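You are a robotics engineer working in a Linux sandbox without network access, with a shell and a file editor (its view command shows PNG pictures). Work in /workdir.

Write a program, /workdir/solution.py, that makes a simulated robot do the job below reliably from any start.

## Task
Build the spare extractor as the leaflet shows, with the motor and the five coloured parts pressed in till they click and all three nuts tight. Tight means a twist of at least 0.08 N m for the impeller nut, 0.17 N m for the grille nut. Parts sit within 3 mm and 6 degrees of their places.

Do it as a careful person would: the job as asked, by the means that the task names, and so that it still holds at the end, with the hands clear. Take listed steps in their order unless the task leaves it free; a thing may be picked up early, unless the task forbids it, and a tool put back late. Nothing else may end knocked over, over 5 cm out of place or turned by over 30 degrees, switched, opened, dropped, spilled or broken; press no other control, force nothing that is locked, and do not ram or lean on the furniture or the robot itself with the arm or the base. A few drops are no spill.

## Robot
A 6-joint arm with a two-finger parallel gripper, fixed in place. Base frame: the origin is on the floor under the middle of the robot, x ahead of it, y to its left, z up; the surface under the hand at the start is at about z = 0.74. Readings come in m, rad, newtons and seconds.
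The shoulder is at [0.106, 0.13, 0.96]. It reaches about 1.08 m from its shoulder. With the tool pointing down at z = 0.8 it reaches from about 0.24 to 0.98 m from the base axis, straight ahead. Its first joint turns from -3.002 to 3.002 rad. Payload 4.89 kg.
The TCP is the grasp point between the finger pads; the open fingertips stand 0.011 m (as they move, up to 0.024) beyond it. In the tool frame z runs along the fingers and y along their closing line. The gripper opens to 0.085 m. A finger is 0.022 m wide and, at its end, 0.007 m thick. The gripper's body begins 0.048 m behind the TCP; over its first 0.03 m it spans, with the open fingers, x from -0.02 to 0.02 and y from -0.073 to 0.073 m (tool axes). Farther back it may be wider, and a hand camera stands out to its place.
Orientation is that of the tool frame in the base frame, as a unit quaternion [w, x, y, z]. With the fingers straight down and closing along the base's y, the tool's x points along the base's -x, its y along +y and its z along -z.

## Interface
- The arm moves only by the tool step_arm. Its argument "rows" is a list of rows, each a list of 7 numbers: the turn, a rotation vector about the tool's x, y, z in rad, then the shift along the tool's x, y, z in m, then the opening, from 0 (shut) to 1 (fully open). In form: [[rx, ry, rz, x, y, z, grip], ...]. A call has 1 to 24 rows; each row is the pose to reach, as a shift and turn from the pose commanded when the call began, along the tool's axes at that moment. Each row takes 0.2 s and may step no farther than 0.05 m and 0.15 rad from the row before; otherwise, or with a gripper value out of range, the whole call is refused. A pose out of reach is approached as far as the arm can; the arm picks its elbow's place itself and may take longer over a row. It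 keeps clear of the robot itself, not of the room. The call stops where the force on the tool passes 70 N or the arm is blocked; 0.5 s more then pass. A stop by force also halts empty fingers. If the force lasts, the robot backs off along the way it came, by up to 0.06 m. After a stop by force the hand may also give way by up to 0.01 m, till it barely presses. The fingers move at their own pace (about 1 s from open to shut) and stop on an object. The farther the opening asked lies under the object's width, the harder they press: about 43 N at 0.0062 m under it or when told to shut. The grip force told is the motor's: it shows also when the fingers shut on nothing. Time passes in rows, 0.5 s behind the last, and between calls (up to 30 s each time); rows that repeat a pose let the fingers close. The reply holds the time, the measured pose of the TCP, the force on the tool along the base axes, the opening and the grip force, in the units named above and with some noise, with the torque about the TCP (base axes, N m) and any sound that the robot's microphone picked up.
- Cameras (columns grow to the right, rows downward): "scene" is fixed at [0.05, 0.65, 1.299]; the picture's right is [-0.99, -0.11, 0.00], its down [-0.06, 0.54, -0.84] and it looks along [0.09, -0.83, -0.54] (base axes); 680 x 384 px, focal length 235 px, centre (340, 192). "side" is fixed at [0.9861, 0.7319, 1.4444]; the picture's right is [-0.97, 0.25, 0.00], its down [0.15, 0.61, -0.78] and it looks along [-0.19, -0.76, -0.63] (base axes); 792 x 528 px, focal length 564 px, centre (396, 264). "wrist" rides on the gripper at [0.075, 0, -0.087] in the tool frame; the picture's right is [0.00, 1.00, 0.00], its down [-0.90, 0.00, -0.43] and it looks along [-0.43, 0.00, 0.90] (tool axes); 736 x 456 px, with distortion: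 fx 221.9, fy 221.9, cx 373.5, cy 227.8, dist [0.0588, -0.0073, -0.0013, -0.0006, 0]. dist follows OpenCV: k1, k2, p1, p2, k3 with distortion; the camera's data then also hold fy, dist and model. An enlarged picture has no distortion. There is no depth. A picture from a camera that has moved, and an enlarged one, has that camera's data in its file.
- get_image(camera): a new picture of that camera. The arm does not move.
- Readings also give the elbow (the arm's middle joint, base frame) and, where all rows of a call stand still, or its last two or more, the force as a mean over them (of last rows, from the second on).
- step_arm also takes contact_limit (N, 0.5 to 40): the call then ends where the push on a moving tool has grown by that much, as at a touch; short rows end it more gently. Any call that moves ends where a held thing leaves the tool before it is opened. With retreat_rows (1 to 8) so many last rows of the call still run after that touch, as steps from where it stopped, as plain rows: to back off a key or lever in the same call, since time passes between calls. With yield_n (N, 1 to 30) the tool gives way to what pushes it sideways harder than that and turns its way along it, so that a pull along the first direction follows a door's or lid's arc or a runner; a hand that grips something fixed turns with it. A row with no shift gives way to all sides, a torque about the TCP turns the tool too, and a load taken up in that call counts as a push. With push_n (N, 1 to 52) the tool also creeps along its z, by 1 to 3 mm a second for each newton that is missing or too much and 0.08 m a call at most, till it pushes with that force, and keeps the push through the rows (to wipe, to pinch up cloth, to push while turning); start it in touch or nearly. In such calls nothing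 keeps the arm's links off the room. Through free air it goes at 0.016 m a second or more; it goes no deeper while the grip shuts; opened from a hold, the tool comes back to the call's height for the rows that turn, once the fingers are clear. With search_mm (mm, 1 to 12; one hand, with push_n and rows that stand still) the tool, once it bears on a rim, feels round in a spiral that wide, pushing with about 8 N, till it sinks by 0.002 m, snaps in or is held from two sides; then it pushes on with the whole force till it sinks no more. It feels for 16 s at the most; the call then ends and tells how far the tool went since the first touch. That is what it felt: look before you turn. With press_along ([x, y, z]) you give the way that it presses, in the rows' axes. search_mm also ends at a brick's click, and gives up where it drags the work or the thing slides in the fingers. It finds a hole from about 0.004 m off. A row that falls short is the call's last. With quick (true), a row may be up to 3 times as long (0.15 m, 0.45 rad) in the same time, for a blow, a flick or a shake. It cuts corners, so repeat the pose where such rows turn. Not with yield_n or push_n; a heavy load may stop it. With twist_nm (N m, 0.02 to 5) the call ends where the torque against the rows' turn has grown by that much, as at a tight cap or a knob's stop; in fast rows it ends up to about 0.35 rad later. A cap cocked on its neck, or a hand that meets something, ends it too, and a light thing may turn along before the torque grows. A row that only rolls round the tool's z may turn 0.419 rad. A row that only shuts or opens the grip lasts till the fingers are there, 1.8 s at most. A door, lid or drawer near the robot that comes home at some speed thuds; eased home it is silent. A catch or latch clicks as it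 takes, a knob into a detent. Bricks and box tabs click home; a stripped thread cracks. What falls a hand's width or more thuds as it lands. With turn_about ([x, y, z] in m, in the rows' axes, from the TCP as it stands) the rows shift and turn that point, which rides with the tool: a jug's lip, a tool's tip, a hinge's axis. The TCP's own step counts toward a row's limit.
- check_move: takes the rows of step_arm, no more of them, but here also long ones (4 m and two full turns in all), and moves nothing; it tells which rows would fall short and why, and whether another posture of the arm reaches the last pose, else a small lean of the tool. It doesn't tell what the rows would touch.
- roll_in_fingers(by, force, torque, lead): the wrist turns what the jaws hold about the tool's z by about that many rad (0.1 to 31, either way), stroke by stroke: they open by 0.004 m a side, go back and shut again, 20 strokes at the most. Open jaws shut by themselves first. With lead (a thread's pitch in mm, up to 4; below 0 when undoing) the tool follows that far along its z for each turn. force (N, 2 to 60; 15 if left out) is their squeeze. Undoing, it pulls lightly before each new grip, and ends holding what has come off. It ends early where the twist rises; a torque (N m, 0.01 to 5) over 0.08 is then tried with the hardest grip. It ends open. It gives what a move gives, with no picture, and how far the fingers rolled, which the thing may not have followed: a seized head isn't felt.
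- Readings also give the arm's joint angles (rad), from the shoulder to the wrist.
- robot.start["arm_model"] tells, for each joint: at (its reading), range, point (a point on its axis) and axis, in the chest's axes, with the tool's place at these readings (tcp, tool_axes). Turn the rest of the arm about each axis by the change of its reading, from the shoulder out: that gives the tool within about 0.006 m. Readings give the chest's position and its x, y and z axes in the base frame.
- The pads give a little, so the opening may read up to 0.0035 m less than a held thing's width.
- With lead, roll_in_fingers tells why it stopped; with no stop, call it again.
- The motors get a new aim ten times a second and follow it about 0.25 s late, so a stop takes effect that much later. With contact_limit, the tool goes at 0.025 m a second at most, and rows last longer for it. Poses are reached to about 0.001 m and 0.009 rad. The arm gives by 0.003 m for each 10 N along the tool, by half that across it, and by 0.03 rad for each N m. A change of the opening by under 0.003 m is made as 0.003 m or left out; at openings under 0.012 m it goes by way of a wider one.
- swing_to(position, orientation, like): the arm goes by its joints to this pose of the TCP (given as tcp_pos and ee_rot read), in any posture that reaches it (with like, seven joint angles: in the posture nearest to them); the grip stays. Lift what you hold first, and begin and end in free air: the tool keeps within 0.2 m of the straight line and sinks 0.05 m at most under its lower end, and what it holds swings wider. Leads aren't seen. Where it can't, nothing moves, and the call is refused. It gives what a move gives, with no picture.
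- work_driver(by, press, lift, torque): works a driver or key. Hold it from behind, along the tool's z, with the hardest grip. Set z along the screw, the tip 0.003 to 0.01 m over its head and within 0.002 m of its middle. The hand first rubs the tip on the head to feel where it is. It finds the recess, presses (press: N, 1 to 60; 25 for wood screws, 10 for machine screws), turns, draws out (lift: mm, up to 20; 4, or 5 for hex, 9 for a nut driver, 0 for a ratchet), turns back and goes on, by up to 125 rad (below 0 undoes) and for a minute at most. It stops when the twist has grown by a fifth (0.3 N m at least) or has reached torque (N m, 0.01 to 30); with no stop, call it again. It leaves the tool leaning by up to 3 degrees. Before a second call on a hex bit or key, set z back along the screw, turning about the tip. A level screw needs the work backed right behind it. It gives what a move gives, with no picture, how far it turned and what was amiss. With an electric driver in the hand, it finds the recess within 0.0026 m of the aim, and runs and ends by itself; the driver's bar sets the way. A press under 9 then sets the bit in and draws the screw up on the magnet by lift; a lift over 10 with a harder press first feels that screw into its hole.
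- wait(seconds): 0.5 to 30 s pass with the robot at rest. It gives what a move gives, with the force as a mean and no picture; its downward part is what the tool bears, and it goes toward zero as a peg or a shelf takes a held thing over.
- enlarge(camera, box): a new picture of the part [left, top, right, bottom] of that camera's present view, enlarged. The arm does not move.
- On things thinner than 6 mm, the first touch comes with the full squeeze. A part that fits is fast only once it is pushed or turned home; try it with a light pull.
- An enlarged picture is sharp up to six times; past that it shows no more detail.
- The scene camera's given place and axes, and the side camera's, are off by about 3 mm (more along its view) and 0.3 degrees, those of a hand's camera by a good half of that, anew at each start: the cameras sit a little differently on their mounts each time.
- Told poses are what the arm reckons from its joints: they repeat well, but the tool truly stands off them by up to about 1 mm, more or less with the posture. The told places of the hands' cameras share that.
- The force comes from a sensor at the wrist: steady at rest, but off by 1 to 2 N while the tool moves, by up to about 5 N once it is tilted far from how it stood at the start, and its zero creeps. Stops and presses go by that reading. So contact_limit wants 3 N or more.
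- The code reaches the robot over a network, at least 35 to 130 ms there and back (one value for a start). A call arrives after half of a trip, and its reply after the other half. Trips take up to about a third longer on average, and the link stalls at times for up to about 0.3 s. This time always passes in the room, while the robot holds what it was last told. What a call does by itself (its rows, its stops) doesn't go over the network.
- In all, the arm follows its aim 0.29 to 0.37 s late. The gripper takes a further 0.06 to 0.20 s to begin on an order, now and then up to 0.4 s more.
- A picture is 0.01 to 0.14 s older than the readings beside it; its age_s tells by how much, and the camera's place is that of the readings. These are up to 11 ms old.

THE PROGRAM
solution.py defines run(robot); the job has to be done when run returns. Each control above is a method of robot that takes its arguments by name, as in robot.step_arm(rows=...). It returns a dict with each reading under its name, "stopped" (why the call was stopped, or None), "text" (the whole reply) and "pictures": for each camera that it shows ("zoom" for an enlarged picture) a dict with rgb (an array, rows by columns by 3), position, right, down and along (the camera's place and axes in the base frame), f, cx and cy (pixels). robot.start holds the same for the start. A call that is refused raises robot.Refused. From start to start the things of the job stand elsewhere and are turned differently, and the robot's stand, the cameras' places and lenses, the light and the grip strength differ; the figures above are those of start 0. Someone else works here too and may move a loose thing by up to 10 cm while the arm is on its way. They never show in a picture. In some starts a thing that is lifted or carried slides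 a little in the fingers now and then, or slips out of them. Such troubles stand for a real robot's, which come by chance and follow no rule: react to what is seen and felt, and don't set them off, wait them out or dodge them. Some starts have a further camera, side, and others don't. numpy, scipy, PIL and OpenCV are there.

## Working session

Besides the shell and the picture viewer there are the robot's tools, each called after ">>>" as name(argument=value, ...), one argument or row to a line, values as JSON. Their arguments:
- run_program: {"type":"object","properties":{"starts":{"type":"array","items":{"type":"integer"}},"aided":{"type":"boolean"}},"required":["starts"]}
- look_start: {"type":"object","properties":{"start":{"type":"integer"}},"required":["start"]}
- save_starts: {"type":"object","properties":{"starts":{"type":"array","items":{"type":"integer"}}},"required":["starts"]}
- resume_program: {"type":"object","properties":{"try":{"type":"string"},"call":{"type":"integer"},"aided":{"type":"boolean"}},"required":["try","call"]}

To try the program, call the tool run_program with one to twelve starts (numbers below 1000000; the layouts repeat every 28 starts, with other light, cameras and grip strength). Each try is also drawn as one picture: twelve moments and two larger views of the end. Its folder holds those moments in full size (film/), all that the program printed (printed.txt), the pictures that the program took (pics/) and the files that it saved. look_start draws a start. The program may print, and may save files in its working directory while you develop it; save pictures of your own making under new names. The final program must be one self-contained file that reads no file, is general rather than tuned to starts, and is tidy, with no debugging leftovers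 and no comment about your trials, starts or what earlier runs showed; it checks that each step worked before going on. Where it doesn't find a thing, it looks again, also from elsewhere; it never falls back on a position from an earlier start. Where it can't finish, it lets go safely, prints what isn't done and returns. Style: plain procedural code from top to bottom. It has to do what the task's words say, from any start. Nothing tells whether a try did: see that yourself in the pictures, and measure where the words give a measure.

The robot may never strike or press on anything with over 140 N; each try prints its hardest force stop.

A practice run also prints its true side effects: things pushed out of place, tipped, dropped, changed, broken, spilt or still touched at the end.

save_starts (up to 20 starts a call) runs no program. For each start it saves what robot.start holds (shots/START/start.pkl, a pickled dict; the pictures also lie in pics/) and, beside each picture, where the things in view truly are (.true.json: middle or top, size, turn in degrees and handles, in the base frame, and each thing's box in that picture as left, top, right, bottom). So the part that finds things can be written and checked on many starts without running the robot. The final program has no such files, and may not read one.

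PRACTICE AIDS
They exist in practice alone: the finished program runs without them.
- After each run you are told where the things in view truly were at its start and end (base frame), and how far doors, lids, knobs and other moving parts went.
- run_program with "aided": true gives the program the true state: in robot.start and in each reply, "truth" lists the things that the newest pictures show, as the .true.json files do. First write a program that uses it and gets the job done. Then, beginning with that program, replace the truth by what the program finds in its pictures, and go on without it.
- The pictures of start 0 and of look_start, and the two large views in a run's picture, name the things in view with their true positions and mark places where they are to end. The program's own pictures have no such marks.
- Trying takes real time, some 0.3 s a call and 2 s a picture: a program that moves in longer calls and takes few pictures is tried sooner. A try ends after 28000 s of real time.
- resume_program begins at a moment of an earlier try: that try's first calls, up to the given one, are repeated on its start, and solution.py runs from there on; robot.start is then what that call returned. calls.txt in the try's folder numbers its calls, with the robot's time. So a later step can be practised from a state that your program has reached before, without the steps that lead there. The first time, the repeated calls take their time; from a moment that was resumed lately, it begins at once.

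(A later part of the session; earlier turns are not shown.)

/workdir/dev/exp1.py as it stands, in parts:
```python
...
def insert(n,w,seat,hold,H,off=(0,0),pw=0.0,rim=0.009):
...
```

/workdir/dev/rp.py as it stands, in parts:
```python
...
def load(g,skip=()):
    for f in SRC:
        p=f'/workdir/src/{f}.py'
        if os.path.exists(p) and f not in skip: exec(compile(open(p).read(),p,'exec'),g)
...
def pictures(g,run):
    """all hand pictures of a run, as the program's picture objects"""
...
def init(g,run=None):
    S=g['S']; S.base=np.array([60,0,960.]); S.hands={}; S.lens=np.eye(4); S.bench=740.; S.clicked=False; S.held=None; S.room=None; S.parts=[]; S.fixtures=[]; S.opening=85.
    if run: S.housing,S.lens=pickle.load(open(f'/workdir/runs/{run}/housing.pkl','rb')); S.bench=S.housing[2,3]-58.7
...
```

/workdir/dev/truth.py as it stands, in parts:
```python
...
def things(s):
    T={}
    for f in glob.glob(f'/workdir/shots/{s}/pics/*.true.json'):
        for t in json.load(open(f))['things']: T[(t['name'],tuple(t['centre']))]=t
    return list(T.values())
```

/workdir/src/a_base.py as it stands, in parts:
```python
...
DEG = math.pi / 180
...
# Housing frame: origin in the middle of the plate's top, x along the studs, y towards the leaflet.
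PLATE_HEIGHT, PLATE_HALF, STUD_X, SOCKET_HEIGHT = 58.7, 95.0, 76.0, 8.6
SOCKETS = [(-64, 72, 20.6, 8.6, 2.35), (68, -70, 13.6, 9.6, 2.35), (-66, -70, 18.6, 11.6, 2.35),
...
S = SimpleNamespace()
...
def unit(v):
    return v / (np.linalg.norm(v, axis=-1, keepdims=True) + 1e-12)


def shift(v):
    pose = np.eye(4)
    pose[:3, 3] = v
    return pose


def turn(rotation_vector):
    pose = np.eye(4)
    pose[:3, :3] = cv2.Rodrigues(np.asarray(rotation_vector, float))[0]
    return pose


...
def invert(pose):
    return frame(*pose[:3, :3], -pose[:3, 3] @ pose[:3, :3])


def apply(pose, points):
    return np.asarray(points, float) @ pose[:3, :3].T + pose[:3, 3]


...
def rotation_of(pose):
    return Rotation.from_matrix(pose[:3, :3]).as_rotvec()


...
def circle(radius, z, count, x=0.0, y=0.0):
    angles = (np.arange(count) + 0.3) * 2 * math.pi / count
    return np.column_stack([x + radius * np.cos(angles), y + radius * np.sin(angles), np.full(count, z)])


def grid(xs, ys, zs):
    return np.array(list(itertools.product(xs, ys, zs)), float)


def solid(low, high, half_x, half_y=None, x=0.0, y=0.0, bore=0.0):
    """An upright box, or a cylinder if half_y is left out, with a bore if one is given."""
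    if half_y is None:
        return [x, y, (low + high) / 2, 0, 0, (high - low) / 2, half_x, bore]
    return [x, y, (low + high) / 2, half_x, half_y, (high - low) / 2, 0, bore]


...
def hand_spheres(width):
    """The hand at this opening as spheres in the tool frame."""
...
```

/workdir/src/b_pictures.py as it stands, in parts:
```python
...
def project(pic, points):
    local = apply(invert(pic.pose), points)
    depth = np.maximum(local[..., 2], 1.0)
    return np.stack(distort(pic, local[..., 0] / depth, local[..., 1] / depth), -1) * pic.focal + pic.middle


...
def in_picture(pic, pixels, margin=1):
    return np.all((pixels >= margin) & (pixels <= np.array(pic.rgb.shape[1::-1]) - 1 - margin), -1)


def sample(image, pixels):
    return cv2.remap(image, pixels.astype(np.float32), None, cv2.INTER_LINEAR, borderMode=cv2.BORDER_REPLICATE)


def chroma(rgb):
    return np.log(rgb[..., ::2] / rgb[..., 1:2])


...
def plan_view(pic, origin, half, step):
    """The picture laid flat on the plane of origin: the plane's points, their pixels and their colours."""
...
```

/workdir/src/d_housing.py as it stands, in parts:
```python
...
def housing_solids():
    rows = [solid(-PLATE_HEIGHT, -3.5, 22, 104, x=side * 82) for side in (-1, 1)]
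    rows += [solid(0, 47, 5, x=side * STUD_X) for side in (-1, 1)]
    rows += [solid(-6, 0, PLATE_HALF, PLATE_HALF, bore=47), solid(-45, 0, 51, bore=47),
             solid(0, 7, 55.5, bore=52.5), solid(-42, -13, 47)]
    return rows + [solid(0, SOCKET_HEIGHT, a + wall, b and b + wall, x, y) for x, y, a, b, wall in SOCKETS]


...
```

```bash
cd /workdir; cat src/c_space.py src/d_housing.py src/x_collect.py src/debug.py dev/rp.py dev/truth.py; cat /tmp/t4.py
```

```text
# ---------------------------------------------------------------- free space

def pack(owners):
    """Arrays for distance queries from (pose, solids) pairs."""
    frames = np.array([invert(pose @ shift(row[:3])) for pose, rows in owners for row in rows]).reshape(-1, 4, 4)
    sizes = np.array([row[3:] for _, rows in owners for row in rows], float).reshape(-1, 5)
    return frames, sizes


def obstacles(*ignored):
    """Everything known to stand on the bench."""
    return pack(S.fixtures + [(part.pose, part.solids) for part in S.parts
                              if part.pose is not None and part is not S.held and not any(part is p for p in ignored)])


def distances(points, solids):
    """Signed distance from each point to the nearest solid."""
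    frames, sizes = solids
    if not len(frames):
        return np.full(len(points), 1000.0)
    x, y, z = (frames[:, :3, :3] @ points.T + frames[:, :3, 3:]).transpose(1, 0, 2)
    half_x, half_y, half_z, radius, bore = sizes.T[:, :, None]
    dx, dy, dz = abs(x) - half_x, abs(y) - half_y, abs(z) - half_z
    flat = np.sqrt(np.maximum(dx, 0) ** 2 + np.maximum(dy, 0) ** 2) + np.minimum(np.maximum(dx, dy), 0) - radius
    flat = np.maximum(flat, np.where(bore > 0, bore, -1000) - np.sqrt(x * x + y * y))
    outside = np.sqrt(np.maximum(flat, 0) ** 2 + np.maximum(dz, 0) ** 2)
    return (outside + np.minimum(np.maximum(flat, dz), 0)).min(0)


def inside(polygon, points):
    """How far points lie inside a convex polygon, seen from above."""
    sides = unit(np.roll(polygon, -1, 0) - polygon)
    inward = sides[:, ::-1] * [-1, 1]
    return (points[..., :2] @ inward.T - np.sum(polygon * inward, 1)).min(-1)


def clearances(joints, width, solids, load=None):
    """Least gap of the robot, and of a load given in the tool frame, to the solids and walls, and to the bench."""
    points, radii, tool = robot_spheres(joints, width)
    if load is not None:
        points, radii = np.vstack([points, apply(tool, load)]), np.r_[radii, np.zeros(len(load))]
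    gap = np.min(distances(points, solids) - radii)
    if S.room is not None:
        gap = min(gap, np.min(inside(S.room, points) - radii))
    return gap, np.min(points[:, 2] - radii) - S.bench


def room_at(tool, width, solids, load=None, floor=1.2):
    """Least gap at a tool pose; negative if it is out of reach or too near the bench."""
    joints = joints_for(tool)
    if joints is None:
        return -1.0
    gap, height = clearances(joints, width, solids, load)
    return gap if height >= floor else -1.0


def unscreened(eye, points, solids):
    """Which points have no solid between them and the eye."""
    sight = unit(eye - points)
    steps = np.r_[2:14:3.0, 15:110:7.0]
    steps = steps[steps < np.linalg.norm(eye - points[0]) - 20]
    probes = points[:, None] + steps[:, None] * sight[:, None]
    return distances(probes.reshape(-1, 3), solids).reshape(len(points), -1).min(1) > 0


def in_sight(pic, points, solids):
    """Which points neither the hand nor a solid hides in this picture."""
    eye, hand = pic.pose[:3, 3], hand_spheres(pic.width)
    hand = hand[hand[:, 2] > -80]
    centres, sight = apply(pic.tool, hand[:, :3]) - eye, unit(points - eye)
    along = sight @ centres.T
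    miss = np.sqrt(np.maximum(np.sum(centres ** 2, 1) - along ** 2, 0))
    nearer = along < np.linalg.norm(points - eye, axis=1)[:, None] - 2
    return ~np.any(nearer & (miss < 1.2 * hand[:, 3] + 0.3), 1) & unscreened(eye, points, solids)


# ---------------------------------------------------------------- moving

def note(reply):
    if "tcp_pos" in reply:
        w, x, y, z = reply["ee_rot"]
        S.tool = frame(*Rotation.from_quat([x, y, z, w]).as_matrix().T, np.array(reply["tcp_pos"]) * 1000)
        S.joints = np.delete(reply["joint angles"], 2)
        S.width = reply["gripper_width"] * 1000
        S.clicked |= any(word in reply["text"].partition("heard")[2] for word in ("snap", "click"))
    return reply


def send(path, **options):
    """Moves the tool through these poses; returns why it was stopped, if it was."""
    for first in range(0, len(path), 24):
        steps = [invert(S.tool) @ pose for pose in path[first:first + 24]]
        rows = [[float(v) for v in (*rotation_of(step), *step[:3, 3] / 1000, S.opening / OPEN)] for step in steps]
        stopped = note(S.robot.step_arm(rows=rows, **options))["stopped"]
        if stopped:
            return stopped
    return None


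def straight(goal, stride=38.0):
    distance, angle = gap_between(S.tool, goal)
    count = max(1, math.ceil(max(distance / stride, angle / 0.12)))
    rotation, offset = rotation_of(goal @ invert(S.tool)), goal[:3, 3] - S.tool[:3, 3]
    return [shift(offset * i / count) @ turn_about(S.tool[:3, 3], rotation * i / count) @ S.tool
            for i in range(1, count + 1)]


def follow(path, **options):
    """Moves through free air."""
    stopped = send(path, **options)
    if stopped:
        raise Trouble(f"the arm was stopped: {stopped}")


def settle(goal):
    """Takes out what the arm has missed its goal by."""
    for _ in range(4):
        distance, angle = gap_between(S.tool, goal)
        if distance < 0.25 and angle < 0.005:
            break
        follow(straight(goal))


def set_opening(width):
    S.opening = float(np.clip(width, 0, OPEN))
    return send([S.tool])


def joint_path(start, end, stride, angle):
    """Joint angles on the way between two postures, so close that the tool steps no farther than given."""
    coarse = [arm_frames(joints)[-1] for joints in np.linspace(start, end, 7)]
    count = max(max(d / stride, a / angle) for d, a in map(gap_between, coarse, coarse[1:]))
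    return list(np.linspace(start, end, math.ceil(6.3 * count + 1e-6) + 1)[1:])


def raised(tool, height):
    """Joint angles of this pose lifted to a height, and drawn towards the robot as far as that needs."""
    inward = unit((S.base - tool[:3, 3]) * [1, 1, 0])
    for back in range(0, 400, 15):
        joints = joints_for(shift(Z * max(0, height - tool[2, 3]) + inward * back) @ tool)
        if joints is not None:
            return joints
    return None


def route_is_clear(route, width, solids, load):
    """Whether a route keeps its distance from everything, or at least grows it away from its ends."""
    ends = [(arm_frames(joints)[-1][:3, 3], min(clearances(joints, width, solids, load))) for joints in (route[0], route[-1])]
    for start, end in zip(route, route[1:]):
        for joints in joint_path(start, end, 12, 0.1):
            place = arm_frames(joints)[-1][:3, 3]
            needed = min([14.0] + [gap - 0.7 + 0.1 * np.linalg.norm(place - point) for point, gap in ends])
            if min(clearances(joints, width, solids, load)) < needed:
                return False
    return True


def travel(goal, width=None):
    """Goes to a pose by the lowest clear route; an empty hand takes the given opening on the way."""
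    solids, load = obstacles(), None if S.held is None else apply(S.held.in_hand, S.held.skin)
    lowest, target = min(S.tool[2, 3], goal[2, 3]), joints_for(goal)
    if target is None:
        raise Trouble("a pose is out of reach")
    widths = {round(S.width), round(S.width if width is None else width)}
    for rise in (0, 20, 40, 60, 85, 115, 150, 200, 270, 350):
        lifts = [raised(pose, lowest + rise) for pose in (S.tool, goal) if pose[2, 3] < lowest + rise]
        if any(joints is None for joints in lifts):
            continue
        route = [S.joints, *lifts, target]
        if all(route_is_clear(route, w, solids, load) for w in widths):
            S.opening = S.opening if width is None else width
            path = [arm_frames(joints)[-1] for start, end in zip(route, route[1:])
                    for joints in joint_path(start, end, 36, 0.115)]
            return follow(path or [goal])
    raise Trouble("no clear way was found")


def pointing_down(azimuth):
    """Tool axes with the fingers straight down and the camera on the side of this azimuth."""
    side = heading(azimuth)
    return frame(side, np.cross(-Z, side), -Z, np.zeros(3))


def view_pose(target, distance, directions=(-Z,), spins=range(-165, 166, 30), slack=90.0):
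    """The best free pose whose camera sees a point, as nearly as possible along one of the directions."""
    out = unit((target - S.base) * [1, 1, 0])
    options = []
    for spin, lean, aside, farther in itertools.product(spins, (0, 12, 25, 38, 50), (0, 15, 30), (0, 40, 90)):
        tool = turn(np.cross(out, Z) * lean * DEG) @ pointing_down(math.atan2(-out[1], -out[0]) + spin * DEG)
        sight = tool[:3, :3] @ [-math.sin(aside * DEG), 0, math.cos(aside * DEG)]
        tool[:3, 3] = target - sight * (distance + farther) - tool[:3, :3] @ S.mount[:3, 3]
        joints = joints_for(tool)
        off = min(math.acos(np.clip(sight @ direction, -1, 1)) for direction in directions) / DEG
        if joints is not None and off <= slack:
            effort = 3 * abs(joints - S.joints).sum()
            options.append((off + 0.2 * lean - 0.2 * aside + 0.3 * farther + effort, tool))
    solids, fixed = obstacles(), pack(S.fixtures)
    around = target + np.vstack([circle(10, 5, 4), 5 * Z])
    needed = min(5, unscreened(target + 300 * Z, around, fixed).sum())
    for _, tool in sorted(options, key=lambda option: option[0]):
        if (unscreened((tool @ S.mount)[:3, 3], around, fixed).sum() >= needed
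                and room_at(tool, OPEN, solids, floor=35) >= 20):
            return tool
    return None


def go_and_view(target, distance, **options):
    pose = view_pose(target, distance, **options)
    if pose is not None:
        travel(pose, OPEN)
    return pose is not None


# ---------------------------------------------------------------- the housing

def loop(points):
    """Points of a closed curve with the directions along it."""
    return points, unit(np.roll(points, -1, 0) - np.roll(points, 1, 0))


def rectangle(half_x, half_y, z, count, x=0.0, y=0.0, inset=3.0):
    """Points on the sides of a rectangle, anticlockwise from above, with the directions along them."""
    points, tangents = [], []
    for quarter in range(4):
        out, along = heading(quarter * math.pi / 2), heading((quarter + 1) * math.pi / 2)
        depth, length = (half_x, half_y) if quarter % 2 == 0 else (half_y, half_x)
        points.append([x, y, z] + out * depth + np.outer(np.linspace(inset - length, length - inset, count), along))
        tangents.append(np.tile(along, (count, 1)))
    return np.vstack(points), np.vstack(tangents)


def housing_outline(pic, pose):
    """Where the dark sockets and the bench meet the white plate in this picture; dark lies on the left."""
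    eye = apply(invert(pose), pic.pose[:3, 3])
    curves = []
    for x, y, half_x, half_y, wall in SOCKETS:
        for grow, sense, inset in ((wall, 1, 2.5), (0, -1, 5.0)):
            if half_y is None:
                points, tangents = loop(circle(half_x + grow, 0, 20, x, y))
            else:
                points, tangents = rectangle(half_x + grow, half_y + grow, 0, 7, x, y, inset)
            turned_away = np.sum(np.cross(sense * tangents, Z) * (eye - points), 1) < 0
            curves.append((points + np.outer(turned_away, Z * SOCKET_HEIGHT), sense * tangents))
    points, tangents = rectangle(PLATE_HALF, PLATE_HALF, 0, 18)
    return tuple(np.vstack(v) for v in zip(*curves, (points, -tangents)))


def housing_solids():
    rows = [solid(-PLATE_HEIGHT, -3.5, 22, 104, x=side * 82) for side in (-1, 1)]
    rows += [solid(0, 47, 5, x=side * STUD_X) for side in (-1, 1)]
    rows += [solid(-6, 0, PLATE_HALF, PLATE_HALF, bore=47), solid(-45, 0, 51, bore=47),
             solid(0, 7, 55.5, bore=52.5), solid(-42, -13, 47)]
    return rows + [solid(0, SOCKET_HEIGHT, a + wall, b and b + wall, x, y) for x, y, a, b, wall in SOCKETS]


def band_pass(image):
    """Keeps detail of the sockets' size, at half the resolution."""
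    return (cv2.GaussianBlur(image, (0, 0), 1.7) - cv2.GaussianBlur(image, (0, 0), 7))[::2, ::2].copy()


def housing_template(yaw, step):
    """Lightness of the housing on the bench, seen from above."""
    line = np.arange(-150, 151, step)
    x, y = np.meshgrid(line, line)
    x, y = x * math.cos(yaw) + y * math.sin(yaw), y * math.cos(yaw) - x * math.sin(yaw)
    image = np.zeros(x.shape, np.float32)
    image[(abs(x) < PLATE_HALF) & (abs(y) < PLATE_HALF)] = 0.55
    image[np.hypot(x, y) < 47] = 0.05
    for cx, cy, a, b, wall in SOCKETS:
        image[(abs(x - cx) < a + wall) & (abs(y - cy) < (b or a) + wall)] = -0.4
    return band_pass(image)[8:-8, 8:-8]


def housing_guesses(pics, step=3.0):
    """The likeliest poses of the housing in these pictures, best first."""
    yaws = np.arange(0, 360, 7.5) * DEG
    templates = [housing_template(yaw, step) for yaw in yaws]
    guesses = []
    for pic in pics:
        points, pixels, rgb = plan_view(pic, shift([*S.base[:2], S.bench + PLATE_HEIGHT]), 1110, step)
        image = band_pass(lightness(rgb))
        scores = np.array([cv2.matchTemplate(image, template, cv2.TM_CCOEFF_NORMED) for template in templates])
        edge, size = len(templates[0]) // 2, scores.shape[1]
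        points, pixels = (v[::2, ::2][edge:edge + size, edge:edge + size] for v in (points, pixels))
        radius = np.linalg.norm((points - S.base)[..., :2], axis=-1)
        best = np.where(in_picture(pic, pixels, 10) & (radius > 300) & (radius < 1000), scores.max(0), -1)
        for _ in range(3):
            at = np.unravel_index(best.argmax(), best.shape)
            guesses.append((best[at], shift(points[at]) @ turn(Z * yaws[scores[:, at[0], at[1]].argmax()])))
            best[np.linalg.norm(points - points[at], axis=-1) < 150] = -1
    distinct = []
    for score, pose in sorted(guesses, key=lambda guess: -guess[0]):
        if all(gap_between(pose, other)[0] > 100 for other in distinct):
            distinct.append(pose)
    return distinct


def fit_housing(pics, pose, reaches, calibrate=False):
    return fit_outline(pics, housing_outline, "dark", pose, [20, 20, 2, 0.002, 0.002, 0.1], reaches,
                       screens=pack([]), calibrate=calibrate)


def find_housing():
    """Finds the housing roughly; returns the hand camera's overviews of the bench."""
    pics = [picture_from(data, name == "wrist") for name, data in S.robot.start["pictures"].items()]
    tried = []
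    travel(arm_frames(raised(S.tool, S.bench + 400))[-1], OPEN)
    for _ in range(5):
        guesses = [pose for pose in housing_guesses(pics) if all(gap_between(pose, old)[0] > 100 for old in tried)]
        tried += guesses[:1]
        out = (tried[-1][:3, 3] - S.base) * [1, 1, 0]
        go_and_view(S.base * [1, 1, 0] + unit(out) * min(600, np.linalg.norm(out)) + Z * S.bench, 500)
        pic = wide_picture()
        guess = housing_guesses([pic])[0]
        fits = [fit_housing([pic], guess @ turn(Z * angle), (10, 5, 3)) for angle in (0, math.pi)]
        best = max(fits, key=lambda fit: fit.support)
        if best.support > 0.45 and best.share > 0.4:
            S.housing = best.pose
            go_and_view(apply(S.housing, [0, 20, 0]), 440)
            return [pic, wide_picture()]
        pics = [pic, picture_from(note(S.robot.get_image(camera="scene"))["pictures"]["scene"], False)]
    raise Trouble("the housing was not found")


def measure_housing():
    """Fits the housing, and the hand camera's mount with it, to pictures from all round."""
    middle = S.housing[:3, 3]
    out = unit((middle - S.base) * [1, 1, 0])
    side = np.cross(Z, out)
    pics = []
    for spin, distance, direction in ((-160, 250, -Z + 0.2 * out), (-85, 170, -Z), (0, 190, -Z + 0.9 * out),
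                                      (0, 165, -Z), (70, 190, -Z + 0.3 * out - 0.6 * side), (160, 170, -Z)):
        if go_and_view(middle, distance, directions=[unit(direction)], spins=(spin - 8, spin, spin + 8)):
            pics.append(close_picture(middle, 105))
    rough = fit_housing(pics, S.housing, (6, 4))
    fit = fit_housing(pics, rough.pose, (4, 2.5, 1.5, 1), calibrate=True)
    if len(pics) < 3 or fit.support < 0.5:
        raise Trouble("the housing could not be measured")
    S.housing = fit.pose
    S.bench = fit.pose[2, 3] - PLATE_HEIGHT
    return fit

def run(robot):
    S.robot, S.hands, S.lens, S.clicked, S.held, S.room, S.parts, S.fixtures = robot, {}, np.eye(4), False, None, None, [], []
    S.base = (np.array(robot.start["chest position"]) + robot.start["arm_model"]["point"][0]) * 1000
    S.bench, S.opening = 740.0, OPEN
    note(robot.start)
    S.camera = picture_from(robot.start["pictures"]["wrist"])
    S.mount = invert(S.tool) @ S.camera.told
    pics = find_housing()
    print('rough', S.housing[:3,3], rotation_of(S.housing)/DEG)
    S.fixtures=[(S.housing, housing_solids()+[solid(-60,h-60,450,100,y=210+0.5*(h-90)) for h in (90,180,280)])]
    f = measure_housing()
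    print('fine', S.housing[:3,3], rotation_of(S.housing)/DEG, f.support, f.share, 'lens', S.lens[:3,3], rotation_of(S.lens)*1000)
    pickle.dump((S.housing,S.lens),open('housing.pkl','wb'))
    S.fixtures=[(S.housing, housing_solids()+[solid(-60,h-60,450,100,y=210+0.5*(h-90)) for h in (90,180,280)])]
    ang=math.atan2(S.housing[1,0],S.housing[0,0])
    for p in ([31,-72,0],[-30,-78,0]):
        T=shift(apply(S.housing,p)+Z*fingertip(0))@pointing_down(ang+math.pi*(p[0]<0))
        if joints_for(shift(Z*25)@T) is None: continue
        travel(shift(Z*25)@T,0); follow(straight(shift(Z*5)@T)); settle(shift(Z*5)@T)
        st=send(straight(shift(Z*-4)@T,1.0),contact_limit=4); print('touch',S.tool[2,3]-fingertip(0),S.width,robot.last['ft_force'],st)
        r=note(robot.wait(seconds=0.5)); print('   wait',S.tool[2,3]-fingertip(0),r['mean force'])
        send([shift(-Z*3)@S.tool]*3); print('   push',S.tool[2,3]-fingertip(0),robot.last['ft_force'])
        follow(straight(shift(Z*25)@T))
    for x,y in ((-300,-50),(0,-80),(300,-30)):
        p=apply(S.housing,[x,y,-PLATE_HEIGHT])
        go_and_view(p,330); wide_picture(); close_picture(p,200)
    for t in robot.get_image(camera='side').get('truth',[]):
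        if t['name'] in ('pilot lamp','motor capacitor','fan motor','humidity sensor','grille nut'):
            p=np.array(t['centre'])*1000
            if go_and_view(p,165): wide_picture(); close_picture(p,45 if t['name']=='fan motor' else 28)

    T=shift(apply(S.housing,[-45,-125,-35])+Z*fingertip(0))@pointing_down(ang+math.pi)
    tr=[np.array(t['centre'])*1000 for t in robot.get_image(camera='side').get('truth',[])]
    if min(np.linalg.norm((c-T[:3,3])[:2]) for c in tr)>55:
        T=shift(S.housing[:3,1]*-10)@T
        travel(shift(Z*100)@T,0); follow(straight(shift(Z*-16)@T)); 
        st=send(straight(shift(Z*-28)@T,1.0),contact_limit=4); print('bench',S.tool[2,3]-fingertip(0),st)
        follow(straight(shift(Z*100)@T))
    if abs(S.housing[1,3]-200)<10:
        T=shift(apply(S.housing,[-130,0,-12])+Z*fingertip(0))@pointing_down(ang+math.pi)
        travel(shift(Z*100)@T,0); follow(straight(T))
        st=send(straight(shift(S.housing[:3,0]*35)@T,1.0),contact_limit=35); print('side',apply(invert(S.housing),S.tool[:3,3]),robot.last['ft_force'],st)
        follow(straight(T)); follow(straight(shift(Z*100)@T)); go_and_view(S.housing[:3,3],200)
        f=fit_housing([close_picture(S.housing[:3,3],105)],S.housing,(10,4,2,1)); print('after',(invert(S.housing)@f.pose)[:3,3],f.support)


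# ================= development layer =================
import pickle, traceback, time as _time
np.set_printoptions(precision=2, suppress=True, linewidth=200)
class _Rec:
    def __init__(self, robot):
        self._r = robot; self.start = robot.start; self.Refused = robot.Refused; self.log = [('start', {}, self._strip(robot.start))]; self.truth = robot.start.get('truth')
    def _strip(self, r):
        r = dict(r)
        if r.get('pictures'): r['pictures'] = {k: {a: b for a, b in c.items() if a != 'rgb'} for k, c in r['pictures'].items()}
        return r
    def __getattr__(self, name):
        def call(**kw):
            r = getattr(self._r, name)(**kw); self.log.append((name, kw, self._strip(r))); self.last = r
            if r.get('pictures') and 'truth' in r: self.truth = r['truth']
            return r
        return call
_run = run
def run(robot):
    rec = _Rec(robot); t = _time.process_time()
    try:
        _run(rec)
    except Exception:
        print(traceback.format_exc())
    print('calls', len(rec.log), 'pictures', sum(bool(l[2].get('pictures')) for l in rec.log), 'robot time', max(l[2].get('time_s',0) for l in rec.log), 'cpu', round(_time.process_time() - t))
    if type(robot).__name__ != 'Replay': pickle.dump(rec.log, open('log.pkl', 'wb'))
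import pickle,cv2,glob,numpy as np,os,sys
SRC='a_base b_pictures c_space d_housing e_bench f_parts g_see h_plan i_do j_run'.split()
def load(g,skip=()):
    for f in SRC:
        p=f'/workdir/src/{f}.py'
        if os.path.exists(p) and f not in skip: exec(compile(open(p).read(),p,'exec'),g)
def log(run):
    L=pickle.load(open(f'/workdir/runs/{run}/log.pkl','rb'))
    F=sorted(glob.glob(f'/workdir/runs/{run}/pics/*.png'),key=lambda f:int(os.path.basename(f).split('_')[0]))
    by={}
    for f in F:
        n,k=os.path.basename(f)[:-4].split('_'); by.setdefault(k,[]).append(f)
    for name,kw,r in L:
        for k,c in (r.get('pictures') or {}).items(): c['file']=by[k].pop(0)
    return L
def rgb(c):
    return dict(c,rgb=cv2.imread(c['file'])[...,::-1].copy())
def pictures(g,run):
    """all hand pictures of a run, as the program's picture objects"""
    S=g['S']; L=log(run); out=[]
    for i,(name,kw,r) in enumerate(L):
        g['note'](r)
        for k,c in (r.get('pictures') or {}).items():
            if k in('wrist','zoom'):
                p=g['picture_from'](rgb(c)); p.kind=k; p.call=i; p.truth=r.get('truth'); p.file=c['file']; out.append(p)
    return out
def init(g,run=None):
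    S=g['S']; S.base=np.array([60,0,960.]); S.hands={}; S.lens=np.eye(4); S.bench=740.; S.clicked=False; S.held=None; S.room=None; S.parts=[]; S.fixtures=[]; S.opening=85.
    if run: S.housing,S.lens=pickle.load(open(f'/workdir/runs/{run}/housing.pkl','rb')); S.bench=S.housing[2,3]-58.7
class Replay:
    replay=True
    class Refused(Exception): pass
    def __init__(s,run): s.L=log(run); s.i=0; s.start=s._r(s.L[0][2])
    def _r(s,r):
        r=dict(r)
        if r.get('pictures'): r['pictures']={k:rgb(c) for k,c in r['pictures'].items()}
        return r
    def __getattr__(s,name):
        def call(**kw):
            s.i+=1
            if s.i>=len(s.L) or s.L[s.i][0]!=name: raise SystemExit(f'replay diverges at {s.i}: {name}')
            return s._r(s.L[s.i][2])
        return call
import json,glob,numpy as np
def things(s):
    T={}
    for f in glob.glob(f'/workdir/shots/{s}/pics/*.true.json'):
        for t in json.load(open(f))['things']: T[(t['name'],tuple(t['centre']))]=t
    return list(T.values())
import sys; sys.path.insert(0,'/workdir/dev'); from rp import *; load(globals())
ims=[]
for s in (1,3,4,9,22,24):
    run=f'016_start{s}'; init(globals(),run); P=pictures(globals(),run)
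    ims+= [P[1].rgb, P[2].rgb]
    o=S.housing@shift([0,0,-58.7]); v=plan_view(P[2],o,735,2)[2][::-1][140:596]; ims.append(v)
cv2.imwrite('/workdir/dev/a.png',cv2.resize(np.vstack([np.hstack(ims[i:i+3]) for i in range(0,18,3)]),None,fx=.72,fy=.72,interpolation=cv2.INTER_AREA)[...,::-1].clip(0,255).astype(np.uint8))
print(len(P),[ (p.call,p.kind) for p in P]); print([t for p in P for t in p.truth or [] if 'leaf' in t['name']][:1])
```

```bash
cd /workdir; sed -i 's/016_start/017_start/' /tmp/t4.py; python /tmp/t4.py
```

```text
27 [(0, 'wrist'), (3, 'wrist'), (5, 'wrist'), (7, 'zoom'), (9, 'zoom'), (11, 'zoom'), (13, 'zoom'), (15, 'zoom'), (17, 'zoom'), (40, 'wrist'), (41, 'zoom'), (43, 'wrist'), (44, 'zoom'), (46, 'wrist'), (47, 'zoom'), (50, 'wrist'), (51, 'zoom'), (53, 'wrist'), (54, 'zoom'), (56, 'wrist'), (57, 'zoom'), (59, 'wrist'), (60, 'zoom'), (62, 'wrist'), (63, 'zoom'), (65, 'wrist'), (66, 'zoom')]
[{'name': 'extractor fan leaflet', 'centre': [0.713, 0.82, 0.873], 'size': [0.42, 0.193, 0.265], 'yaw': -37.0, 'tilt': 0, 'foot_top_z': [0.74, 1.005]}]
```

View /workdir/dev/a.png

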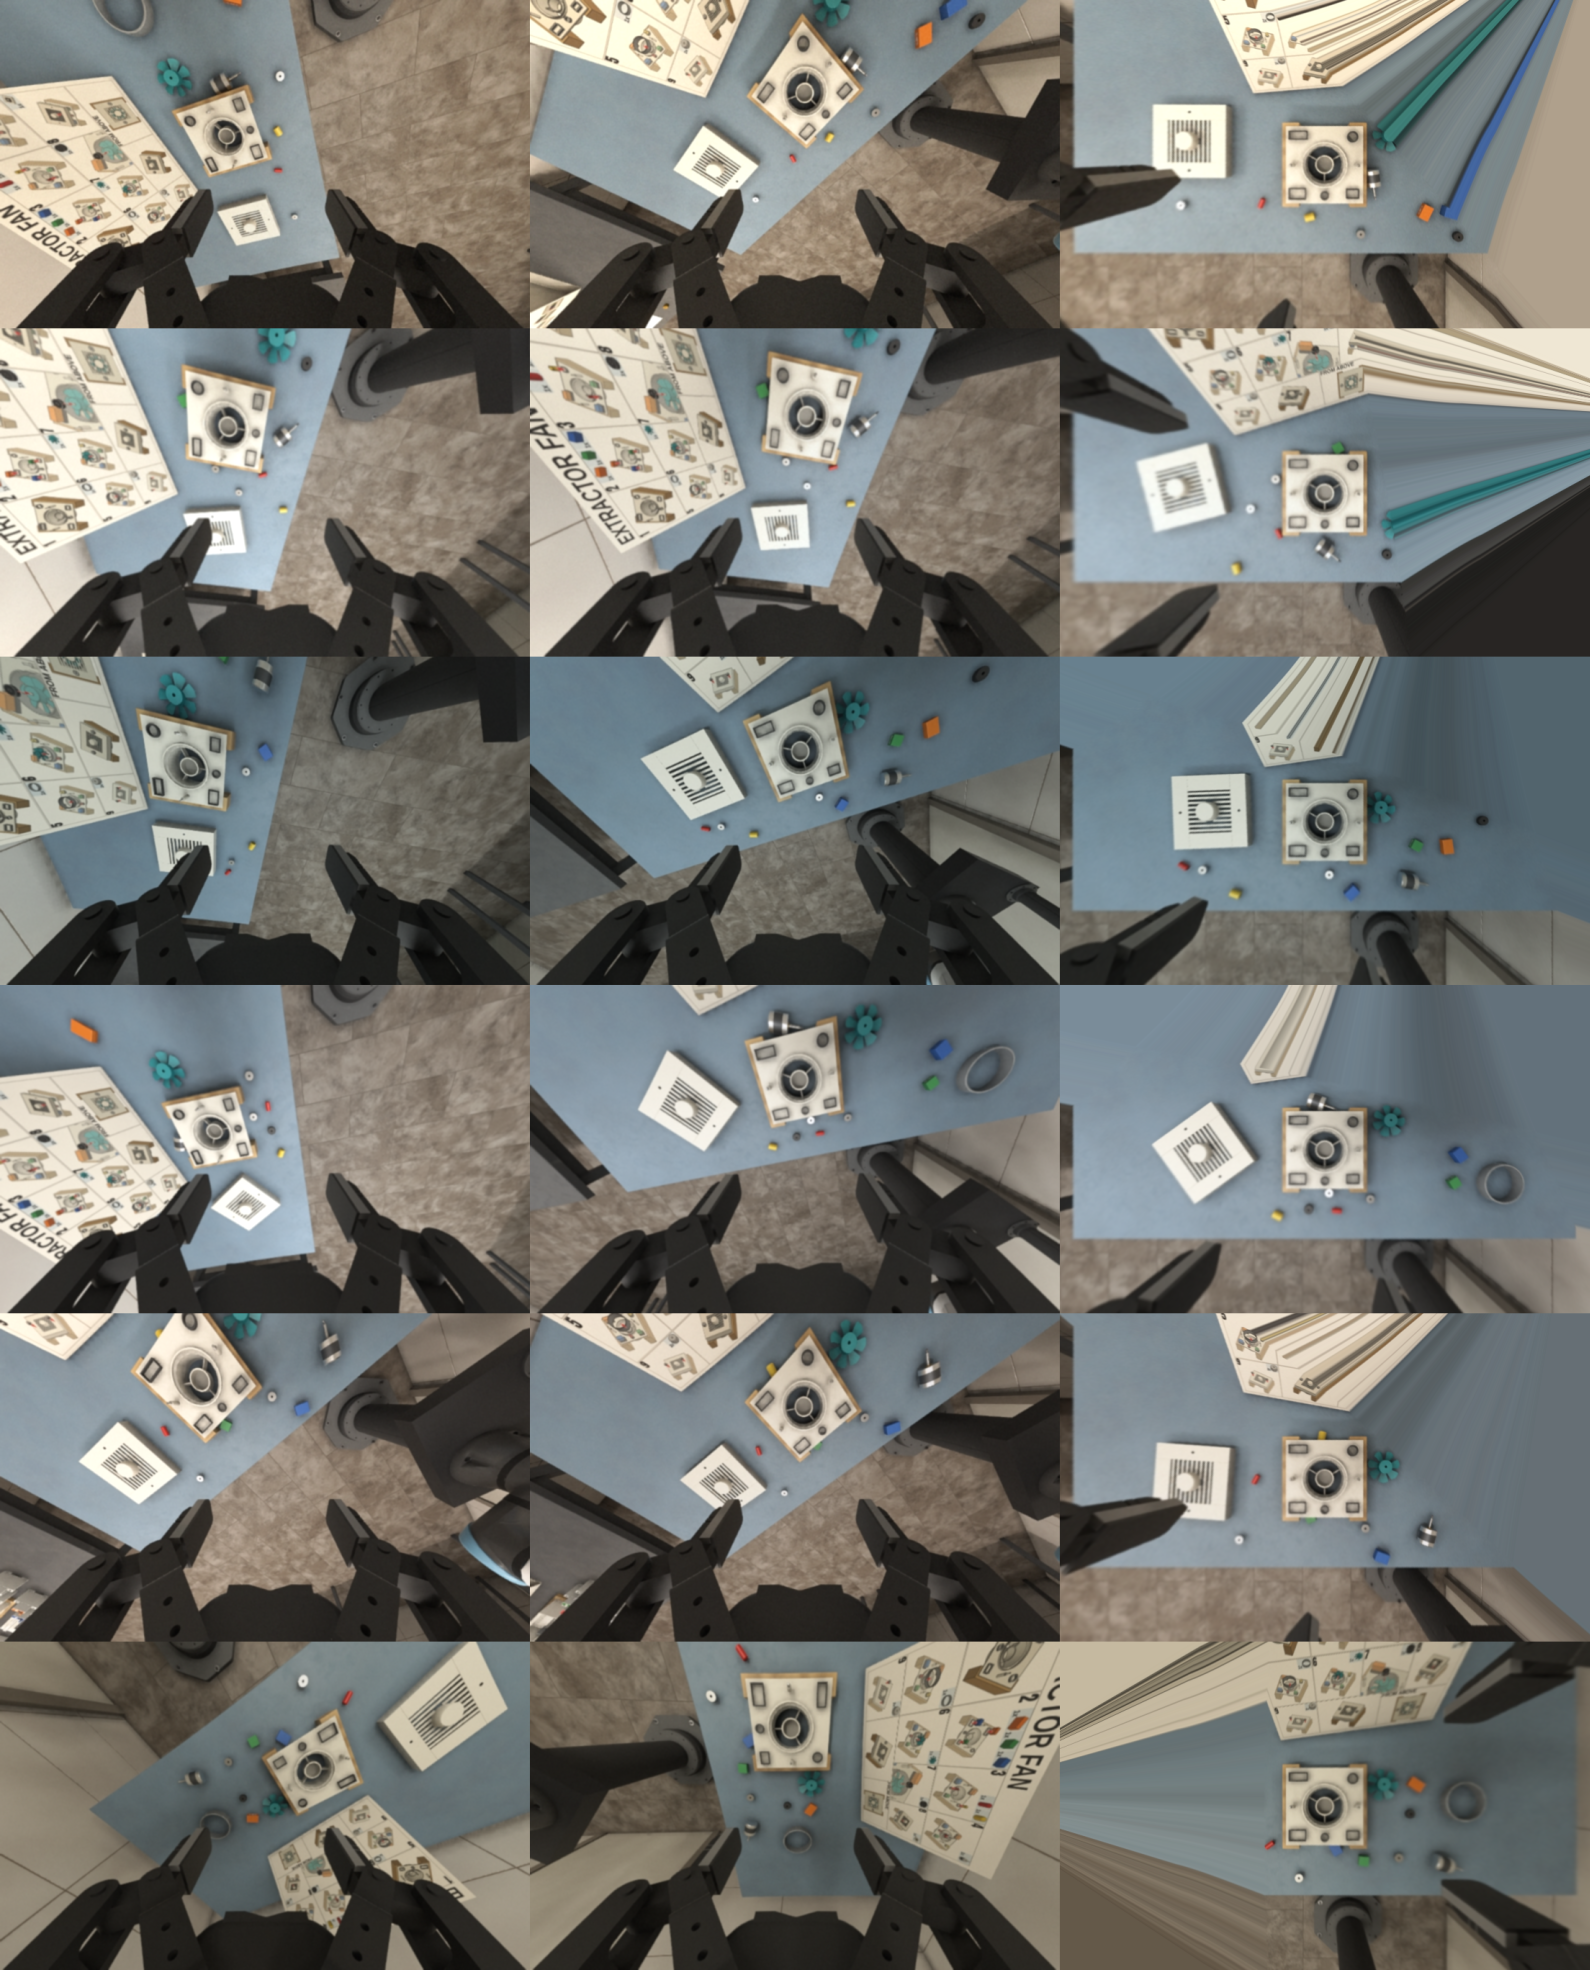

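```bash
cd /workdir; sed -i 's/= 58.7, 95.0, 76.0, 8.6/= 59.0, 95.0, 76.0, 8.6/' src/a_base.py; sed -i 's/58\.7/59.0/' dev/rp.py
python - <<'E'
import sys; sys.path.insert(0,'dev'); from rp import *; from truth import things; load(globals()); init(globals())
np.set_printoptions(precision=0,suppress=True,linewidth=200)
H=pickle.load(open('dev/housings.pkl','rb')); print(type(H), H[0] if not isinstance(H,dict) else list(H.items())[0])
T=things(0)
for t in T: print(t)
E
```

```text
<class 'dict'> (0, (np.float64(0.8360000000000001), np.float64(-0.1279999999999999), np.float64(228.00000000000003)))
{'name': 'inlet ring', 'centre': [0.569, -0.433, 0.754], 'size': [0.104, 0.104, 0.028], 'yaw': -34.0, 'tilt': 0, 'foot_top_z': [0.74, 0.768], 'box': [254, 156, 275, 169]}
{'name': 'fan impeller', 'centre': [0.784, -0.367, 0.752], 'size': [0.085, 0.086, 0.025], 'yaw': -121.0, 'tilt': 0, 'foot_top_z': [0.74, 0.765], 'box': [210, 162, 228, 171]}
{'name': 'fan grille', 'centre': [1.033, 0.13, 0.766], 'size': [0.19, 0.19, 0.053], 'yaw': -173.0, 'tilt': 0, 'foot_top_z': [0.74, 0.793], 'box': [11, 205, 125, 249]}
{'name': 'timer module', 'centre': [0.548, -0.267, 0.751], 'size': [0.036, 0.022, 0.027], 'yaw': 18.0, 'tilt': 90, 'foot_top_z': [0.74, 0.762], 'box': [251, 174, 260, 182]}
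{'name': 'humidity sensor', 'centre': [0.456, -0.256, 0.749], 'size': [0.026, 0.018, 0.027], 'yaw': 76.0, 'tilt': 90, 'foot_top_z': [0.74, 0.758], 'box': [270, 177, 278, 184]}
{'name': 'terminal block', 'centre': [0.424, -0.371, 0.748], 'size': [0.04, 0.016, 0.027], 'yaw': 82.0, 'tilt': 90, 'foot_top_z': [0.74, 0.756], 'box': [284, 166, 292, 173]}
{'name': 'motor capacitor', 'centre': [0.75, -0.022, 0.75], 'size': [0.02, 0.02, 0.027], 'yaw': -153.0, 'tilt': 90, 'foot_top_z': [0.738, 0.761], 'box': [177, 202, 184, 210]}
{'name': 'pilot lamp', 'centre': [0.813, 0.07, 0.747], 'size': [0.014, 0.014, 0.027], 'yaw': 94.0, 'tilt': 90, 'foot_top_z': [0.739, 0.755], 'box': [143, 218, 152, 222]}
{'name': 'fan motor', 'centre': [0.694, -0.224, 0.76], 'size': [0.04, 0.04, 0.08], 'yaw': 50.0, 'tilt': 90, 'foot_top_z': [0.737, 0.782], 'box': [213, 172, 226, 183]}
{'name': 'impeller nut', 'centre': [0.558, -0.182, 0.746], 'size': [0.026, 0.026, 0.013], 'yaw': -45.0, 'tilt': 0, 'foot_top_z': [0.74, 0.753]}
{'name': 'grille nut', 'centre': [0.658, -0.101, 0.747], 'size': [0.024, 0.024, 0.014], 'yaw': -101.0, 'tilt': 0, 'foot_top_z': [0.74, 0.754]}
{'name': 'grille nut', 'centre': [0.907, 0.002, 0.747], 'size': [0.024, 0.024, 0.014], 'yaw': -106.0, 'tilt': 0, 'foot_top_z': [0.74, 0.754], 'box': [135, 204, 143, 210]}
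```

```bash
cd /workdir; cat > src/e_bench.py <<'E'


# ---------------------------------------------------------------- the bench and the leaflet

def flat_view(pic, centre, height, half, step):
    """A picture laid flat at a height over the bench; seen tells where neither the hand nor the housing is."""
    origin = shift([centre[0], centre[1], S.bench + height] - S.housing[:3, 3]) @ S.housing
    points, pixels, rgb = plan_view(pic, origin, half, step)
    free = np.ones(pic.rgb.shape[:2], np.uint8)
    hand = hand_spheres(pic.width)
    centres = apply(pic.tool, hand[:, :3])
    for pixel, depth, radius in zip(project(pic, centres), apply(invert(pic.pose), centres)[:, 2], hand[:, 3]):
        if depth > 25:
            cv2.circle(free, pixel.astype(int).tolist(), int((1.35 * radius + 1) * pic.focal[0] / depth), 0, -1)
    eye = pic.pose[:3, 3]
    steep = unit(eye - points)[..., 2] > 0.42
    seen = (in_picture(pic, pixels, 2) & (sample(free, pixels) > 0) & steep).astype(np.uint8)
    view = SimpleNamespace(points=points, rgb=rgb, seen=seen, origin=origin, half=half, step=step, eye=eye)
    cover(view, S.housing, housing_solids(), 4)
    return view


def cover(view, pose, solids, margin):
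    """Marks what these solids hide in a flat view as not seen."""
    eye = apply(invert(view.origin), view.eye)
    for x, y, z, half_x, half_y, half_z, radius, _ in solids:
        rim = circle(radius, 0, 16) if radius else grid((-half_x, half_x), (-half_y, half_y), [0])
        corners = apply(invert(view.origin) @ pose, np.vstack([rim + [x, y, z + dz] for dz in (-half_z, half_z)]))
        cast = eye + (corners - eye) * eye[2] / np.maximum(eye[2] - corners[:, 2:], 0.1 * eye[2])
        polygon = cv2.convexHull(np.round((cast[:, :2] + view.half) / view.step).astype(np.int32))
        cv2.fillConvexPoly(view.seen, polygon, 0)
        cv2.polylines(view.seen, [polygon], True, 0, max(1, round(2 * margin / view.step)))


def like_bench(rgb):
    return np.linalg.norm(chroma(rgb) - S.bench_chroma, axis=-1) < 0.085


def map_bench(pics):
    """Finds the bench's colour and outline, and from it the room that the hand may use."""
    views = [flat_view(pic, S.housing[:3, 3], 0, 900, 4) for pic in pics]
    local = apply(invert(S.housing), views[0].points)
    around = (abs(local[..., 0]) < 260) & (local[..., 1] > -190) & (local[..., 1] < 110)
    S.bench_chroma = np.median(np.vstack([chroma(view.rgb[around & (view.seen > 0)]) for view in views]), 0)
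    votes = sum(view.seen * (2.0 * like_bench(view.rgb) - 1) for view in views)
    top = cv2.morphologyEx((votes > 0).astype(np.uint8), cv2.MORPH_OPEN, np.ones((7, 7)))
    labels = cv2.connectedComponents(top | around.astype(np.uint8))[1]
    on_top = local[(labels == labels[around][0]) & (top > 0)]
    low, high = on_top.min(0), on_top.max(0)
    S.top = apply(S.housing, grid((low[0], high[0]), (low[1], high[1]), [0])[[0, 2, 3, 1]])[:, :2]
    outline = np.vstack([S.top, S.top - 300 * S.housing[:2, 1], circle(330, 0, 12, *S.base[:2])[:, :2]])
    S.room = cv2.convexHull(outline.astype(np.float32))[:, 0].astype(float)
    return local, np.clip(votes, -1, 1).astype(np.float32), views[0].step


def find_leaflet(local, votes, step):
    """Finds the leaflet's lower edge, with bench before it and paper behind; returns it as an obstacle."""
    x, y = np.meshgrid(*[np.arange(-280, 281, step)] * 2)
    behind = (abs(local[..., 0]) < 300) & (local[..., 1] > 100) & (local[..., 1] < 450)
    best = (0.0, None)
    for yaw in np.arange(-40, 41, 2) * DEG:
        u, v = x * math.cos(yaw) + y * math.sin(yaw), y * math.cos(yaw) - x * math.sin(yaw)
        template = (1.0 * ((abs(u) < 240) & (v < 0) & (v > -25)) - ((abs(u) < 210) & (v > 0) & (v < 40))
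                    + ((abs(u) > 220) & (abs(u) < 260) & (v > 0) & (v < 25)))
        score = np.where(behind, cv2.filter2D(votes, -1, (template / abs(template).sum()).astype(np.float32)), 0)
        at = np.unravel_index(score.argmax(), score.shape)
        if score[at] > best[0]:
            best = (score[at], S.housing @ shift(local[at]) @ turn(Z * yaw))
    if best[0] < 0.5:
        return None
    return [(best[1] @ turn(-X * 31 * DEG), [solid(0, 325, 225, 22, y=16)]), (best[1], [solid(0, 150, 225, 55, y=150)])]
E
cat > /tmp/t5.py <<'E'
import sys; sys.path.insert(0,'/workdir/dev'); from rp import *; load(globals()); from truth import things
np.set_printoptions(precision=2,suppress=True,linewidth=200)
ims=[]
for s in (1,3,4,9,10,16,22,24):
    run=f'017_start{s}'; init(globals(),run); P=pictures(globals(),run)
    W=[p for p in P if p.kind=='wrist'][1:6]
    l,v,st=map_bench(W); f=find_leaflet(l,v,st)
    t=[t for p in P for t in p.truth or [] if 'leaf' in t['name']][0]
    print(s,S.bench_chroma,apply(invert(S.housing),np.c_[S.top,np.zeros(4)])[[0,2],:2].ravel(), f and (apply(f[1][0],[0,96,0]),rotation_of(f[1][0])[2]/DEG), t['centre'],t['yaw'])
    ims.append(((v+1)*127)[::-1])
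cv2.imwrite('/workdir/dev/a.png',np.vstack([np.hstack(ims[i:i+4]) for i in (0,4)]).astype(np.uint8))
E
python /tmp/t5.py
```

```text
1 [-0.07  0.01] [-695.77 -250.48  704.21  493.53] (array([1014.83, -454.31,  742.03]), np.float64(-130.9405097382875)) [1.012, -0.455, 0.873] -130.0
3 [-0.11  0.06] [-702.91 -245.94  697.08  498.05] (array([ 998.65, -409.68,  738.85]), np.float64(-117.27540136352428)) [1.003, -0.401, 0.873] -118.0
4 [-0.18  0.08] [-704.14 -247.97  695.86  500.03] (array([1011.89, -480.13,  740.91]), np.float64(-126.53563237781783)) [1.007, -0.483, 0.873] -127.0
9 [-0.11  0.07] [-699.68 -247.53  696.32  496.47] (array([1084.25, -381.94,  739.36]), np.float64(-127.07800391260992)) [1.09, -0.373, 0.873] -127.0
10 [-0.08  0.02] [-670.96 -245.57  697.04  498.42] (array([856.69, 306.67, 738.13]), np.float64(-100.10494581587078)) [0.855, 0.293, 0.873] -100.0
16 [-0.14  0.1 ] [-699.59 -247.26  700.41  500.74] (array([1053.79, -404.56,  737.7 ]), np.float64(-135.07820384930588)) [1.051, -0.404, 0.873] -136.0
22 [-0.08  0.05] [-699.81 -246.24  696.19  497.76] (array([ 503.19, -924.7 ,  736.91]), np.float64(169.932166105706)) [0.499, -0.923, 0.873] 170.0
24 [-0.1   0.01] [-514.64 -248.29  697.36  495.71] (array([709.98, 821.62, 740.78]), np.float64(-37.1130288421685)) [0.713, 0.82, 0.873] -37.0
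```

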